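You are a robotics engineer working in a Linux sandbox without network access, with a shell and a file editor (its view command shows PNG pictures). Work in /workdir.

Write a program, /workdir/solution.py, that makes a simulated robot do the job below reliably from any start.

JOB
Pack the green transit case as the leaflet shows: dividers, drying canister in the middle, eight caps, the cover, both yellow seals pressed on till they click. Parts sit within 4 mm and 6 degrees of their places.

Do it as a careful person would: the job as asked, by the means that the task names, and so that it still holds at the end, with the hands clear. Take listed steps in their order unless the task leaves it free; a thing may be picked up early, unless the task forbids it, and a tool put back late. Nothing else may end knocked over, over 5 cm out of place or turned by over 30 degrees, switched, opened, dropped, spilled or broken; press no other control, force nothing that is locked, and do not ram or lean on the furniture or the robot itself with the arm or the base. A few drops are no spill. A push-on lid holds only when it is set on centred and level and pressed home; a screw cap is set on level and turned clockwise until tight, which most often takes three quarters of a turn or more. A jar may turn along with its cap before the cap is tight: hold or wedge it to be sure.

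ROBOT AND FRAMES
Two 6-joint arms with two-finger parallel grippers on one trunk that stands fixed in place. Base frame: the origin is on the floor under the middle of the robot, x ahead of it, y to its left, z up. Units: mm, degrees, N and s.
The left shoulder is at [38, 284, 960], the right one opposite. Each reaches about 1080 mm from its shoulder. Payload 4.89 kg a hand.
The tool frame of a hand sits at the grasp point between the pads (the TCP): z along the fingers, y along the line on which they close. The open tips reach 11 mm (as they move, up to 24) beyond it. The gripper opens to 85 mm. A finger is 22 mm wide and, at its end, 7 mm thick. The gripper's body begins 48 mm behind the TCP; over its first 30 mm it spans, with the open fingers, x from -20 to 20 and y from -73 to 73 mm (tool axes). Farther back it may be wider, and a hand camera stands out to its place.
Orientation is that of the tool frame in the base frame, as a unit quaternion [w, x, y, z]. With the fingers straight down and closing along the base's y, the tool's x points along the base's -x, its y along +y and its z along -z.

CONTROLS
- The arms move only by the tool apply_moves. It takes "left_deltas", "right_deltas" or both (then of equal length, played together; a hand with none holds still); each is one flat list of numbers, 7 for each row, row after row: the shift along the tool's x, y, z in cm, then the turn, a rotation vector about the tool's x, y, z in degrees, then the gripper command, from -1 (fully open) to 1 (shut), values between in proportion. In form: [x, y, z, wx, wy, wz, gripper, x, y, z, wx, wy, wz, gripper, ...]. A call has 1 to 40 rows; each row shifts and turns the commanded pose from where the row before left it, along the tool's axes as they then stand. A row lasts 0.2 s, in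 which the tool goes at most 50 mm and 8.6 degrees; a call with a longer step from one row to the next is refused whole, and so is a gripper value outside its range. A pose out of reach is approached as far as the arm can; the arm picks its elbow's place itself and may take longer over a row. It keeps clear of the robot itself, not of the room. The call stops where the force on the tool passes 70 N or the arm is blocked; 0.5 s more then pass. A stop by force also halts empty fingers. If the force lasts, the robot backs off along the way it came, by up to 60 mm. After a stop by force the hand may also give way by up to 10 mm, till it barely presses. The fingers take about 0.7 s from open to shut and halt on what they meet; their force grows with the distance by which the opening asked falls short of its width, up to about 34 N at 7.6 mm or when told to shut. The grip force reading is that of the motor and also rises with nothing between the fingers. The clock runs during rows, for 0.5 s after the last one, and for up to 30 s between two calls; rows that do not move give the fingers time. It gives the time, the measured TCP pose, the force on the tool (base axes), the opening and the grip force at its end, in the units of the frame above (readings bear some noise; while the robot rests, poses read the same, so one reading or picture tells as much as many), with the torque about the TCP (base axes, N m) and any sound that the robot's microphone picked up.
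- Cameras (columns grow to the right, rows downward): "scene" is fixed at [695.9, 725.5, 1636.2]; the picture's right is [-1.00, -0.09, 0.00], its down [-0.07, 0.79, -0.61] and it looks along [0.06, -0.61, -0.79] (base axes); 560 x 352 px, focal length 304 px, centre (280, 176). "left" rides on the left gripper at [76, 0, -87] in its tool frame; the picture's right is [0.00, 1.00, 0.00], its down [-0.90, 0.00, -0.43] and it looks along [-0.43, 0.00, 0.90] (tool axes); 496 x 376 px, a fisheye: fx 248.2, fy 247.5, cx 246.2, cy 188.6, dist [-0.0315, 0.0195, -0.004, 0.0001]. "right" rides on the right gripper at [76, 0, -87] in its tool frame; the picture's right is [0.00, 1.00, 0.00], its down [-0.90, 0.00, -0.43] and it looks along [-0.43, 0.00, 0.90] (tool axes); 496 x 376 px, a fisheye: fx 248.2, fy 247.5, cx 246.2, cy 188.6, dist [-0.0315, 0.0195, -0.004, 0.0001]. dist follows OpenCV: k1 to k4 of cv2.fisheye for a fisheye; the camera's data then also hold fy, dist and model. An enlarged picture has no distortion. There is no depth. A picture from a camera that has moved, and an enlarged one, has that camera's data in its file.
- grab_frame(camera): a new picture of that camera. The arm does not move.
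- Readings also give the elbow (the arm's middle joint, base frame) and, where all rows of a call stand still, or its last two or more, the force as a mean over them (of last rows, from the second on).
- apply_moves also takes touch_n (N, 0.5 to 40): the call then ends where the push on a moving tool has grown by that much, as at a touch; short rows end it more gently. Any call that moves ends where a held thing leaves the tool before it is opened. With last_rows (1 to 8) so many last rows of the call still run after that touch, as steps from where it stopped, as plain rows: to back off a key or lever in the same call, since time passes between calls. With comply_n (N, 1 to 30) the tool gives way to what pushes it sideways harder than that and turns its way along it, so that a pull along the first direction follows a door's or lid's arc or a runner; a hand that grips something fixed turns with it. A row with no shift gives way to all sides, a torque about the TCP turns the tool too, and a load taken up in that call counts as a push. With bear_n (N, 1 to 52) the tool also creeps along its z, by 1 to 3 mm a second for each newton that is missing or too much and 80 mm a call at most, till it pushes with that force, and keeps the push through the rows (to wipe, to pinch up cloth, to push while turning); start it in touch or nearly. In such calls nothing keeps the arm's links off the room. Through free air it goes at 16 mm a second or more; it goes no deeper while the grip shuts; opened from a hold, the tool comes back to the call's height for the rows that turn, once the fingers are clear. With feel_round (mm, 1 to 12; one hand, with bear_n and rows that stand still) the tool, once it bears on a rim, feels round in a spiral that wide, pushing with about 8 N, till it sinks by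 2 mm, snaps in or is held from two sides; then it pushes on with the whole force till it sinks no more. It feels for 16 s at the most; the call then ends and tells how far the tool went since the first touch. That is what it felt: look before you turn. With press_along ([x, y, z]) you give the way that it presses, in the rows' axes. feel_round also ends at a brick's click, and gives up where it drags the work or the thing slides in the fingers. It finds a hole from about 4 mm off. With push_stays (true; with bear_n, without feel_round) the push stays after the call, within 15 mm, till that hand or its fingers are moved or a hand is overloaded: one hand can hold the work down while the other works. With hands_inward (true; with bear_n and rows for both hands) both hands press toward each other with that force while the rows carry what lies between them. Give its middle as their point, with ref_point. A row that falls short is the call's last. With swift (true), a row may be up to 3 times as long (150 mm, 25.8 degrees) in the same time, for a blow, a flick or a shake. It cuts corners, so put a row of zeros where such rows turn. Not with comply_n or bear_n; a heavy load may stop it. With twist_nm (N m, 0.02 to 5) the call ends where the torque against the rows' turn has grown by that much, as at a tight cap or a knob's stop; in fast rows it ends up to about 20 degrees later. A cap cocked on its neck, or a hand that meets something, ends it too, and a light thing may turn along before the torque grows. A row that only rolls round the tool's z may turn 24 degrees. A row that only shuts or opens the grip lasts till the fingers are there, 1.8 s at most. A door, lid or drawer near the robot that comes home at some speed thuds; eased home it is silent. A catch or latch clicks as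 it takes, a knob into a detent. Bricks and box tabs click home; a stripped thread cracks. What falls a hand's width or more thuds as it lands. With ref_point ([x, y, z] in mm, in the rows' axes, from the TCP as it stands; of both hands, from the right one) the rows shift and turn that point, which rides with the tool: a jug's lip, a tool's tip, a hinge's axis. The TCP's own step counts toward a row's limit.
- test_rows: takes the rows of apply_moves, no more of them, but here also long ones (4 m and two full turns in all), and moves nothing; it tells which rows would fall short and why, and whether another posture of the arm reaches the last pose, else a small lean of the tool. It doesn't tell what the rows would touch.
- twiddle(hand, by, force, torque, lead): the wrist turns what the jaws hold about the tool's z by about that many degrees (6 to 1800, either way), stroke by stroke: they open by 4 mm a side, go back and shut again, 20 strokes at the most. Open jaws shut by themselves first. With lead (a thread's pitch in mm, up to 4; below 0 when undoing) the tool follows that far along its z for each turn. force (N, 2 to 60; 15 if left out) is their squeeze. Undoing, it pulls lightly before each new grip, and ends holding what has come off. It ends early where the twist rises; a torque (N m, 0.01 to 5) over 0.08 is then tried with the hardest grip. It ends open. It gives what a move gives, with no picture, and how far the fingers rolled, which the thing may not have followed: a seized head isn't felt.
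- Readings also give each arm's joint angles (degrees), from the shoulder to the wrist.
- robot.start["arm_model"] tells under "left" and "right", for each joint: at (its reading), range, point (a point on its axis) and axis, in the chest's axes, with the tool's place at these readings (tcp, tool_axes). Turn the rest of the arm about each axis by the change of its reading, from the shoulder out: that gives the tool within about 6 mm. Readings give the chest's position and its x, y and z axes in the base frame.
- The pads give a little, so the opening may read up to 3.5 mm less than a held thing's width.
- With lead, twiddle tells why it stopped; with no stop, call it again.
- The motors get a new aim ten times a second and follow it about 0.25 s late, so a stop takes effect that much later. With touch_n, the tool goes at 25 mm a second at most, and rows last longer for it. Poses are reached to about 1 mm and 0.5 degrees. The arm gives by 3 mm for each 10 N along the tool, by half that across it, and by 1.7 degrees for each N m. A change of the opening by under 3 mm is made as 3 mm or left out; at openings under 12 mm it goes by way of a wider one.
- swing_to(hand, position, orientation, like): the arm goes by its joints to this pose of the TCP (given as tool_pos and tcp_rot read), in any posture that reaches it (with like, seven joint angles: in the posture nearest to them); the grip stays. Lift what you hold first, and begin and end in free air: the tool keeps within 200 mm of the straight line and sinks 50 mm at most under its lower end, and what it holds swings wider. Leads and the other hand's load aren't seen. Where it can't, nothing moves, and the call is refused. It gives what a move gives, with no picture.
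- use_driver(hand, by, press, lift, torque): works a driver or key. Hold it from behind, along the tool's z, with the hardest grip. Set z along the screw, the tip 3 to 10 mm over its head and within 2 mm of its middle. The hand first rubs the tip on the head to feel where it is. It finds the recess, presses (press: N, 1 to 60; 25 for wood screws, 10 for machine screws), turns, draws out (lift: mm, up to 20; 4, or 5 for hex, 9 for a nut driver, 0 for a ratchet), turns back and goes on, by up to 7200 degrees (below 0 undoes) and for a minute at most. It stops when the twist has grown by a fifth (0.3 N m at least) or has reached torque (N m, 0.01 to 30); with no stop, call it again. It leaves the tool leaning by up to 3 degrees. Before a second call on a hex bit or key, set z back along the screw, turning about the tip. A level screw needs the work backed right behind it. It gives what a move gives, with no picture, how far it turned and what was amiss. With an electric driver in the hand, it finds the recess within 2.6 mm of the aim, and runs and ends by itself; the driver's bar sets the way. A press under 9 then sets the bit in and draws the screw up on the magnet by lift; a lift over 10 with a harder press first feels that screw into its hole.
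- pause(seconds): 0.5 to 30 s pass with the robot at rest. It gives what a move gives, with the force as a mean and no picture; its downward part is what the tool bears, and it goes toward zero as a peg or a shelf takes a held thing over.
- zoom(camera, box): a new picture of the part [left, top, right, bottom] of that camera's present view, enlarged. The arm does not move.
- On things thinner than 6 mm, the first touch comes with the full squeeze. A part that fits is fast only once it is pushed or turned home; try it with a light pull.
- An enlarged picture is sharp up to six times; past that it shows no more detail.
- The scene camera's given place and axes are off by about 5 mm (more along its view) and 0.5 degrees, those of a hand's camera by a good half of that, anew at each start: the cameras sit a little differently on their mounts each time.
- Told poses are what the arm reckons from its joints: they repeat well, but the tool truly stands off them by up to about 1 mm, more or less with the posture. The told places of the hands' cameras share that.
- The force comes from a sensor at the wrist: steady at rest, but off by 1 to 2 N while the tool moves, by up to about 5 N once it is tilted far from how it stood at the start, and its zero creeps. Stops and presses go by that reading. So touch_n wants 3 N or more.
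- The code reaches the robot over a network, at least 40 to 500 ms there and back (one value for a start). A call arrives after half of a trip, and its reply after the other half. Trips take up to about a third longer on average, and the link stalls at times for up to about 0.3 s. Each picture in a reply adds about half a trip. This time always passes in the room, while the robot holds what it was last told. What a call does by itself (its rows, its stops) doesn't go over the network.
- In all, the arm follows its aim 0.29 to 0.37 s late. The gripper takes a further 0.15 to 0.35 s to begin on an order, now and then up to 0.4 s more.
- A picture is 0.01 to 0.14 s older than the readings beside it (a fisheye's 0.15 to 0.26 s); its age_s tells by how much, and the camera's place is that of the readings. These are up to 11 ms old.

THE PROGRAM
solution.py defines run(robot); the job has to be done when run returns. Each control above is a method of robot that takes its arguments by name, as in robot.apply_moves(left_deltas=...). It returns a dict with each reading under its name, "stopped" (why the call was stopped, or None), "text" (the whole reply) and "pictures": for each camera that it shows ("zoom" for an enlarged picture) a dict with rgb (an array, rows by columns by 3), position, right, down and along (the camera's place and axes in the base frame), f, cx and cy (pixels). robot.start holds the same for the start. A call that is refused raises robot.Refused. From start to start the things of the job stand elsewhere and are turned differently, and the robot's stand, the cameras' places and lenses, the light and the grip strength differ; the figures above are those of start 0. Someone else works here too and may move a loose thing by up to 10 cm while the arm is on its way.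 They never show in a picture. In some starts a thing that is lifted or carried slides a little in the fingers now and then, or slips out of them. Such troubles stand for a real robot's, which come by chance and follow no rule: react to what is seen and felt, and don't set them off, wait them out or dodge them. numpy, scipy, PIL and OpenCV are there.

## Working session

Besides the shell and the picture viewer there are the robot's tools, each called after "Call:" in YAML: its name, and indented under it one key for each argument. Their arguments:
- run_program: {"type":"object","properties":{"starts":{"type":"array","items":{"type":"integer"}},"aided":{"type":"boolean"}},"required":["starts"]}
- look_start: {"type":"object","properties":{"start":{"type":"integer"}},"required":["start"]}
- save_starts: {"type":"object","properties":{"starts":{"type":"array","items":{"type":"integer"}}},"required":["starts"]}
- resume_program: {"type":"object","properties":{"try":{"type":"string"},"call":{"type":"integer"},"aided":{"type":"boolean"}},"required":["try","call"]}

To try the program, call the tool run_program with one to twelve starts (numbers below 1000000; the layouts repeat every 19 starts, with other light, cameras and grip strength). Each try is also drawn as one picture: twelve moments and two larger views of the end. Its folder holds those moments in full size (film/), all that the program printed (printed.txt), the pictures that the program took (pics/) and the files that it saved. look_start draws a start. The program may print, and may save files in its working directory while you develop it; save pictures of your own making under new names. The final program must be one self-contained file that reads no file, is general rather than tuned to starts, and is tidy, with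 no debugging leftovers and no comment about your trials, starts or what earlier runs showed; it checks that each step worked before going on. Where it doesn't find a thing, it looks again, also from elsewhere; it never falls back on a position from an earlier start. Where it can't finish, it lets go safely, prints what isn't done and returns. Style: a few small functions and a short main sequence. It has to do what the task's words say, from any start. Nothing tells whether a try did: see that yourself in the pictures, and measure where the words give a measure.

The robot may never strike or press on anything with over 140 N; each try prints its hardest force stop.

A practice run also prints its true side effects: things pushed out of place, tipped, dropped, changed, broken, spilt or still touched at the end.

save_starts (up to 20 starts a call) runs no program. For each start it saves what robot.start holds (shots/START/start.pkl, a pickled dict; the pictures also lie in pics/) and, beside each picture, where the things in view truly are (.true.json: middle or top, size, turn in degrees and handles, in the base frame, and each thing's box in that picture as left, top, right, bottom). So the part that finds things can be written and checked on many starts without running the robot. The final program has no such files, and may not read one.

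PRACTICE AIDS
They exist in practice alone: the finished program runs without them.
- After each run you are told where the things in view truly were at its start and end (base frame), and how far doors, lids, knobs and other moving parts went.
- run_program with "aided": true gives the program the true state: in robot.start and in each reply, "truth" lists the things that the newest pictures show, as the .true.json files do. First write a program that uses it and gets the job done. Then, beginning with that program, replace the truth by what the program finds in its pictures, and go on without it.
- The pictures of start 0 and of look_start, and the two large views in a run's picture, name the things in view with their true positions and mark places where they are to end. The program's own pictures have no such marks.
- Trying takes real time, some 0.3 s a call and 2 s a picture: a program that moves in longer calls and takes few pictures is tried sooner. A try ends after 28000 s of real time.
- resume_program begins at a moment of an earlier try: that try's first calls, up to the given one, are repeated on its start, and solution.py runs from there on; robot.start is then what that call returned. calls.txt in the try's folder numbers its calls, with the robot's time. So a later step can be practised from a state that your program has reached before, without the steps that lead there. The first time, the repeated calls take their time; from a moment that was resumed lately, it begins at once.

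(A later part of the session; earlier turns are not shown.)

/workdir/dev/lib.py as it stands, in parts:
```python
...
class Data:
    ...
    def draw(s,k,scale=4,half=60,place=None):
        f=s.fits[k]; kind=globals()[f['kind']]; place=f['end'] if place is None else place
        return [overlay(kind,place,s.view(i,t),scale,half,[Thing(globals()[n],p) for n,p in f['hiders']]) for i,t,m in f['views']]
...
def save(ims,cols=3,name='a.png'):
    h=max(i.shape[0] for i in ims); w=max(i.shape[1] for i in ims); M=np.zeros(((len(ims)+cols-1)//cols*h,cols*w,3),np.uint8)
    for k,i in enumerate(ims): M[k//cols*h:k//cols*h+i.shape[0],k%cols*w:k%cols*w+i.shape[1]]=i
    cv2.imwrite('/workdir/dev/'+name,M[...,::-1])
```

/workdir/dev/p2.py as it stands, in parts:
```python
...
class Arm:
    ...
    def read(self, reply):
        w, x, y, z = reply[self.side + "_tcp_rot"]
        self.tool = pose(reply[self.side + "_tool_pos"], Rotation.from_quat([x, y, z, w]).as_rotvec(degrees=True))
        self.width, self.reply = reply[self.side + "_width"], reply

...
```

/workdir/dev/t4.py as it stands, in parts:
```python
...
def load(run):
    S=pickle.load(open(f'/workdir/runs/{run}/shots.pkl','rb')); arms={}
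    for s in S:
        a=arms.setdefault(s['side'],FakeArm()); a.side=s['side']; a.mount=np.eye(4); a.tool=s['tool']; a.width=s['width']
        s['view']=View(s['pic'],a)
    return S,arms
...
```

```bash
cd /workdir; python3 -c "
import pickle,glob
f=sorted(glob.glob('shots/*/start.pkl'))[0]
d=pickle.load(open(f,'rb')); print(d.keys()); print(d.get('text','')[:600])
"; head -20 runs/008_start0/calls.txt | cut -c1-200; cat dev/t8.py; cat dev/t10.py
```

```text
dict_keys(['stopped', 'text', 't', 'left_tool_pos', 'left_tcp_rot', 'left_contact_force', 'left_torque', 'left_width', 'left_grip_force', 'left_joint angles', 'left_elbow', 'right_tool_pos', 'right_tcp_rot', 'right_contact_force', 'right_torque', 'right_width', 'right_grip_force', 'right_joint angles', 'right_elbow', 'chest position', 'chest axes', 'pictures', 'arm_model'])
t: 0.0
left_tool_pos: [596.8, 198.2, 1059.9]
left_tcp_rot: [0.001, 0.0, 1.0, -0.001]
left_contact_force: [0.0, 0.0, 0.0]
left_torque: [0.0, 0.0, 0.0]
left_width: 85.1
left_grip_force: 0.1
left_joint angles: [9.1, 10.8, 0.0, 90.3, 101.2, 89.9, 9.1]
left_elbow: [138.1, 399.9, 1376.8]
right_tool_pos: [537.6, -381.6, 1072.3]
right_tcp_rot: [0.0, 0.0, 1.0, 0.0]
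right_contact_force: [0.0, 0.0, 0.0]
right_torque: [0.0, 0.0, 0.0]
right_width: 85.1
right_grip_force: 0.1
right_joint angles: [-11.7, -3.5, 0.0, 103.7, 100.3, 90.0, -11.6]
right_elbow: [35.9, -408.0, 1383.9]
chest position: [-0.0, -0.0, 959
1 2.4 s apply_moves
2 5.5 s apply_moves
3 9.5 s apply_moves
4 9.7 s grab_frame
5 12.6 s apply_moves
6 12.7 s grab_frame
7 15.6 s apply_moves
8 15.7 s grab_frame
9 18.9 s apply_moves
10 23.0 s apply_moves
11 23.2 s grab_frame
12 26.0 s apply_moves
13 26.1 s grab_frame
14 28.9 s apply_moves
15 29.1 s grab_frame
16 32.3 s apply_moves
17 43.1 s apply_moves
18 43.3 s grab_frame
19 47.3 s apply_moves
20 47.5 s grab_frame
import json,glob,pickle,time,sys
exec(open('p1.py').read()+open('p2.py').read())
NAME={CASE:'transit case',COVER:'transit case cover',BROWN:'brown divider',WHITE:'white divider',CAP:'white-banded cap',CANISTER:'drying canister',SEAL:'yellow seal'}
def truth(th,name): return [pose([*t['centre'][:2],t['foot_top_z'][0]],[0,0,t['yaw']]) for t in th if t['name']==name]
class R: pass
for s in range(19):
    r=R(); r.start=pickle.load(open(f'/workdir/shots/{s}/start.pkl','rb'))
    th=json.load(open(glob.glob(f'/workdir/shots/{s}/pics/*scene.true.json')[0]))['things']
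    arms=[Arm(r,'right'),Arm(r,'left')]
    loose=[Thing(k,T) for k in NAME if k is not CASE for T in truth(th,NAME[k])]
    loose.append(Thing(SEAL,truth(th,NAME[SEAL])[0]@pose((0,0,0))))
    case=Thing(CASE,truth(th,NAME[CASE])[0]); packed=[]; out=[]; t=time.time()
    for kind,seat in LEAFLET:
        c=[x for x in loose if x.kind is kind]
        if not c: out.append('none'); continue
        th_=c[0]; tg=Thing(kind,case.place@seat)
        try:
            arm,hold,src,goal=plan(arms,th_,tg,[case,*packed,*(x for x in loose if x is not th_ and (x.kind is not SEAL))],())
            out.append('%s%d(%d)'%(arm.side[0],round(np.degrees(np.arctan2(hold[0,2],-hold[2,2]))),min(arm.spare(raised(src@hold,70)),arm.spare(raised(goal@hold,70)))))
        except Trouble as e: out.append('XXX')
        loose.remove(th_); packed.append(tg)
    print(s,round(time.time()-t),' '.join(out),flush=True)
exec(open('/workdir/dev/lib.py').read())
def showing(thing, views, others):
    shares = []
    for colour, (points, normals) in thing.kind.skin.items():
        points, normals = moved(thing.place, points), normals @ thing.place[:3, :3].T
        hits, seen = 0, 0.5
        for view in views:
            eye = view.camera()[:3, 3]
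            weight = np.maximum((unit(eye - points) * normals).sum(1), 0) * sample(view.clear, view.pixels(points))
            for other in [thing,*others]:
                local = np.linalg.inv(other.place)
                for solid in other.kind.bulk:
                    weight = weight * (solid.entry(moved(local, eye), moved(local, points+normals*.5)) > 1)
            hits, seen = hits + weight @ view.shows(colour, points), seen + weight.sum()
        shares.append(hits / seen)
    return min(shares)
L=[(k,pose((0,0,2 if k is COVER else 0))@s) for k,s in LEAFLET]
for run in ('008_start0','008_start3','008_start9','008_start12'):
    D=Data(run); F=[f for f in D.fits if f['kind']=='CASE' and len(f['views'])==2][1::2]; pos=[];neg=[]
    for n,f in enumerate(F[:14]):
        i=f['views'][1][0]+1; v=D.view(i); case=f['end']; things=[Thing(k,case@s) for k,s in L]
        o=[Thing(CASE,case)]+things[:n]
        pos.append(showing(things[n],[v],o)); neg.append(showing(things[n+1],[v],o+[things[n]]))
    print(np.array(pos)); print('   ',np.array(neg))
```

```bash
cd /workdir/runs; grep -n "reach" 00[78]*/log.txt | cut -c1-420 | head -20; echo; grep -h "held z" 00[78]*/log.txt | awk '{print $NF}' | sort -n | uniq -c | awk '{printf "%s:%s ", $2,$1}'
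```

```text
008_start10/log.txt:280:309 t665     l {} [604.   38.9 932.7] F [-0.3 -1.1 -1. ] M [0.09, -0.02, 0.15] w 85.3  ['left hand out of reach, approached as far as the arm can: row 23 (row 23: the arm would meet the other arm; short by 5.0 mm and 1.0 degrees)']
008_start10/log.txt:291:316 t673     r {'bear_n': 28, 'press_along': [-0.25896093636722706, 0.0010779622713207454, 0.9658871939482121]} [782.6  73.3 833.5] F [-6.8  8.5 18.1] M [-0.06, -0.01, 0.0] w 16.8  ["right hand out of reach, approached as far as the arm can: row 6 (row 6: the arm would meet the robot's body; short by 0.0 mm and 0.0 degrees)"]

741.9:1 742.4:1 742.6:1 742.8:1 743.0:2 743.1:1 743.2:1 743.5:1 743.6:1 743.9:2 744.1:1 744.2:4 744.3:4 744.4:4 744.5:3 744.6:11 744.7:6 744.8:13 744.9:13 745.0:8 745.1:12 745.2:7 745.3:9 745.4:11 745.5:14 745.6:2 745.7:8 745.8:3 745.9:3 746.0:4 746.1:3 746.2:4 746.4:1 746.6:2 746.7:1 746.8:1 747.0:1 748.2:1 748.3:1 748.7:1 748.8:1 749.4:2 750.3:1 750.5:1 751.9:2 752.6:1 755.1:1 793.6:2 793.8:2 794.0:2 794.1:3 794.9:2 795.3:1 796.3:1 796.7:1 797.1:1 797.7:1 797.9:1 799.7:1 802.9:1 803.3:1 805.1:1 806.0:1 807.0:1 807.4:1 809.2:1 809.7:1 810.2:1 
```

```bash
cd /workdir/runs; sed -n 270,296p 008_start10/log.txt | cut -c1-260; grep -n "held z 74[123]\." 00[78]*/log.txt | cut -c1-120; grep -n -B1 "held z 7\(4[789]\|5\)" 00[78]*/log.txt | cut -c1-200
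```

```text
295 t625   fit#199 case [123, 124] q0.94 d [-0.6 -0.9  0.   0.   0.  -0.1] yaw89.9 err [0.2 0.  0. ] yaw -90.0 tilt 0
296 t630     l {'touch_n': 5} [785.7 -30.5 858.6] F [ 0.5  0.2 -1.3] M [0.04, 0.29, 0.04] w 15.9 stopped in row 19 (left hand): the force on the tool changed by as muc 
297 t631   grip 28 w 28.4 F [0.9 0.3 0.8] held z 793.8
299 t632 PLAN seal [ 595.3 -277.7  740. ] right tilt -15 roll -12 -75 to [785.4  65.  795. ]
302 t645   fit#200 seal [126] q0.85 d [-0.2 -1.3  0.   0.   0.   0. ] yaw15.0 err [-1.5  0.   0. ] yaw -97.0 tilt 0
303 t650     r {'touch_n': 6} [ 606.1 -276.4  796.9] F [ 0.8  0.2 -0.6] M [-0.08, 0.12, 0.02] w 38.9  
304 t650   fit#201 seal [127] q0.85 d [-0.  -0.5  0.   0.   0.   0. ] yaw15.0 err [-1.4 -0.5  0. ] yaw -97.0 tilt 0
305 t652     r {'touch_n': 6} [ 599.  -279.   770.3] F [1.3 0.5 0.3] M [-0.08, 0.17, 0.03] w 38.9  
306 t652   fit#202 seal [128] q0.73 d [-0.4 -0.2  0.   0.   0.   0. ] yaw15.0 err [-1.8 -0.8  0. ] yaw -97.0 tilt 0
307 t654   grip 0 w 16.8 F [1.  0.8 0.5] 
309 t665     l {} [604.   38.9 932.7] F [-0.3 -1.1 -1. ] M [0.09, -0.02, 0.15] w 85.3  ['left hand out of reach, approached as far as the arm can: row 23 (row 23: the arm would meet the other arm; short by 5.0 mm and 1.0 degrees)']
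311 t665   fit#203 closed case [129] q0.56 d [-0.3  0.   0.   0.   0.   0.2] yaw90.1 err [ 0.2 -0.3  0. ] yaw -90.0 tilt 0
311 t665   fit#204 closed case [130] q0.80 d [ 1.3  0.5  1.5 -0.   0.2  0.1] yaw90.0 err [-0.3  1.5  0. ] yaw -90.0 tilt 0
311 t665   fit#205 seal [129, 130] q0.58 d [ 0.3 -0.   0.4 -0.   0.3  0. ] yaw105.0 err [ 0.5 -0.7  0.9] yaw -7.0 tilt 0
311 t665   fit#206 closed case [129, 130] q0.66 d [-0.3  0.   0.   0.   0.   0.2] yaw90.1 err [ 0.2 -0.3  0. ] yaw -90.0 tilt 0
312 t668     r {'touch_n': 6} [784.7  68.  851.4] F [-0.5  0.1 -0.4] M [0.01, -0.09, 0.06] w 16.8  
314 t668   fit#207 closed case [131] q0.51 d [ 0.5  0.5  0.   0.   0.  -0.3] yaw89.8 err [-0.3  0.2  0. ] yaw -90.0 tilt 0
314 t668   fit#208 closed case [132] q0.83 d [ 1.5  0.5  1.7 -0.1  0.3  0.1] yaw90.2 err [-0.3  1.5  0. ] yaw -90.0 tilt 0
314 t668   fit#209 seal [131, 132] q0.48 d [ 0.3 -0.1 -0.1 -0.  -0.2 -0. ] yaw104.9 err [ 0.7 -1.1  0.3] yaw -7.0 tilt 0
314 t668   fit#210 closed case [131, 132] q0.62 d [ 0.5  0.5  0.   0.   0.  -0.3] yaw89.8 err [-0.3  0.2  0. ] yaw -90.0 tilt 0
315 t671     r {'touch_n': 5} [783.9  68.3 841.6] F [-0.8  0.3 -0.2] M [-0.06, -0.12, 0.04] w 16.8 stopped in row 8 (right hand): the force on the tool changed by as muc 
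316 t673     r {'bear_n': 28, 'press_along': [-0.25896093636722706, 0.0010779622713207454, 0.9658871939482121]} [782.6  73.3 833.5] F [-6.8  8.5 18.1] M [-0.06, -0.01, 0.0] w 16.8  ["right hand out of reach, approached as far as the arm can: row 6 (row 6: the 
317 t674     r {} [782.6  73.2 833.4] F [-1.2  0.1 -0.8] M [-0.01, -0.19, 0.07] w 28.4  ['heard: thud']
317 t674   grip 28.5 w 28.4 F [-1.2  0.1 -0.8] held z 803.3
319 t676 PLAN seal [ 792.8 -459.9  740. ] right tilt 0 roll 1 -77 to [ 784.4 -124.8  795. ]
322 t687   fit#211 seal [134] q0.78 d [ 0.6 -1.3  0.   0.   0.  -0. ] yaw-15.0 err [  41.  -520.3    1. ] yaw 112.0 tilt 90
323 t692     r {'touch_n': 6} [ 792.9 -460.6  796.3] F [-0.5  0.2 -0.6] M [-0.04, -0.08, 0.03] w 38.3  
007_start1/log.txt:58:68 t188   grip 15 w 14.8 F [ 0.5 -0.1  0.4] held z 742.6
007_start1/log.txt:96:104 t282   grip 15 w 14.8 F [ 0.1 -0.7 -0.2] held z 742.8
007_start4/log.txt:39:50 t148   grip 15 w 14.7 F [ 0.  -0.2 -0.5] held z 743.0
007_start4/log.txt:58:68 t195   grip 15 w 14.7 F [ 0.3 -0.3  0.6] held z 743.1
007_start4/log.txt:77:86 t246   grip 15 w 14.7 F [-0.9 -0.5 -0.6] held z 741.9
007_start4/log.txt:96:104 t292   grip 15 w 14.7 F [-0.4 -0.8 -0.2] held z 743.6
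007_start7/log.txt:38:50 t149   grip 15 w 15.0 F [-0.2  1.1  0.9] held z 743.2
007_start7/log.txt:57:68 t196   grip 15 w 15.0 F [-0.5  0.3  1.5] held z 743.5
007_start7/log.txt:76:86 t245   grip 15 w 15.0 F [-0.7  1.2  1.6] held z 743.0
007_start7/log.txt:95:104 t292   grip 15 w 15.0 F [-0.7  1.4  1.9] held z 742.4
008_start5/log.txt:164:183 t417   grip 26.5 w 26.8 F [-0.5  1.4 -0.4] held z 743.9
008_start5/log.txt:182:202 t456   grip 26.5 w 26.8 F [-0.9  1.2  0. ] held z 743.9
007_start1/log.txt-38-49 t143     l {'touch_n': 5} [748.5 -24.7 807.7] F [ 1.1 -0.2 -0.6] M [-0.02, 0.0, -0.02] w 2.8 stopped in row 20 (left hand): the force on the tool changed by as muc 
007_start1/log.txt:39:50 t145   grip 15 w 14.8 F [ 0.   0.2 -0.5] held z 755.1
--
007_start1/log.txt-76-85 t231     l {'touch_n': 5} [775.6  -9.  801. ] F [ 0.3 -0.4  1.8] M [0.04, 0.08, 0.03] w 2.8 stopped in row 23 (left hand): the force on the tool changed by as muc 
007_start1/log.txt:77:86 t233   grip 15 w 14.8 F [ 0.3 -0.2  1. ] held z 749.4
--
007_start1/log.txt-155-160 t416     r {'touch_n': 5} [827.6   5.3 837.9] F [ 0.1  0.5 -1.3] M [-0.07, 0.01, -0.01] w 14.8 stopped in row 24 (right hand): the force on the tool changed by as mu 
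007_start1/log.txt:156:161 t418   grip 26.5 w 26.8 F [0.  0.5 0.6] held z 748.3
--
007_start1/log.txt-170-174 t453     r {'touch_n': 5} [730.6 -20.2 836.2] F [-0.1  0.5 -1.3] M [-0.07, -0.02, 0.0] w 14.8 stopped in row 21 (right hand): the force on the tool changed by as mu 
007_start1/log.txt:171:175 t454   grip 26.5 w 27.2 F [0.2 0.  0.6] held z 751.9
--
007_start1/log.txt-185-188 t487     r {'touch_n': 5} [821.  -38.2 840.3] F [0.8 0.2 0.3] M [-0.09, 0.06, 0.01] w 14.5 stopped in row 22 (right hand): the force on the tool changed by as mu 
007_start1/log.txt:186:189 t489   grip 26.5 w 26.8 F [0.3 0.5 0.2] held z 750.3
--
007_start1/log.txt-215-216 t554     r {'touch_n': 5} [760.9 -75.  838.7] F [0.  0.  1.2] M [-0.03, -0.02, -0.01] w 14.8 stopped in row 23 (right hand): the force on the tool changed by as mu 
007_start1/log.txt:216:217 t556   grip 26.5 w 26.8 F [-0.4  0.   1. ] held z 748.8
--
007_start4/log.txt-140-146 t395     r {'touch_n': 5} [891.1  -0.8 838. ] F [ 0.  -0.7  1.1] M [0.02, -0.02, 0.02] w 14.7 stopped in row 24 (right hand): the force on the tool changed by as mu 
007_start4/log.txt:141:147 t397   grip 26.5 w 25.9 F [ 0.2 -0.3  0.8] held z 748.2
--
007_start4/log.txt-155-160 t429     r {'touch_n': 5} [935.9   0.6 838.6] F [-0.3 -1.2  1. ] M [0.17, 0.02, 0.09] w 14.7 stopped in row 24 (right hand): the force on the tool changed by as mu 
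007_start4/log.txt:156:161 t430   grip 26.5 w 26.9 F [ 0.2 -0.9  0.8] held z 748.7
--
007_start4/log.txt-185-190 t505     r {'touch_n': 5} [932.3 -46.  838.1] F [ 0.2 -1.   1.3] M [0.16, 0.0, 0.11] w 14.7 stopped in row 25 (right hand): the force on the tool changed by as mu 
007_start4/log.txt:186:191 t507   grip 26.5 w 25.9 F [ 0.2 -1.   0.9] held z 747.0
--
007_start4/log.txt-200-204 t537     r {'touch_n': 5} [853.1 -92.1 837.1] F [ 0.1 -0.3  1.3] M [0.07, 0.02, 0.02] w 14.7 stopped in row 21 (right hand): the force on the tool changed by as mu 
007_start4/log.txt:201:205 t538   grip 26.5 w 27.2 F [ 0.3 -0.3  0.8] held z 751.9
--
007_start4/log.txt-215-218 t568     r {'touch_n': 5} [897.4 -90.9 837.1] F [ 0.  -0.1  0.9] M [0.0, 0.0, 0.01] w 14.4 stopped in row 22 (right hand): the force on the tool changed by as mu 
007_start4/log.txt:216:219 t570   grip 26.5 w 26.9 F [-0.1  0.   0.9] held z 750.5
--
007_start4/log.txt-230-232 t601     r {'touch_n': 5} [941.2 -89.2 838.8] F [ 0.1 -0.3  0.9] M [0.08, 0.01, 0.04] w 14.7 stopped in row 23 (right hand): the force on the tool changed by as mu 
007_start4/log.txt:231:233 t602   grip 26.5 w 25.9 F [ 0.2 -0.2  0.9] held z 749.4
--
008_start12/log.txt-37-49 t124     l {'touch_n': 5} [795.1 -23.8 803.8] F [ 0.2 -0.1 -0.3] M [0.04, 0.07, 0.0] w 2.9 stopped in row 20 (left hand): the force on the tool changed by as muc 
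008_start12/log.txt:38:50 t126   grip 15 w 14.8 F [ 0.2 -0.3  0.1] held z 752.6
```

```bash
cd /workdir/dev; cat > t11.py <<'E'
exec(open('/workdir/dev/lib.py').read())
D=Data('008_start0')
ims=D.draw(51,4,75)[1:]+D.draw(73,4,75)[1:]
save(ims,2)
E
python3 t11.py
```

```text
(no output)
```

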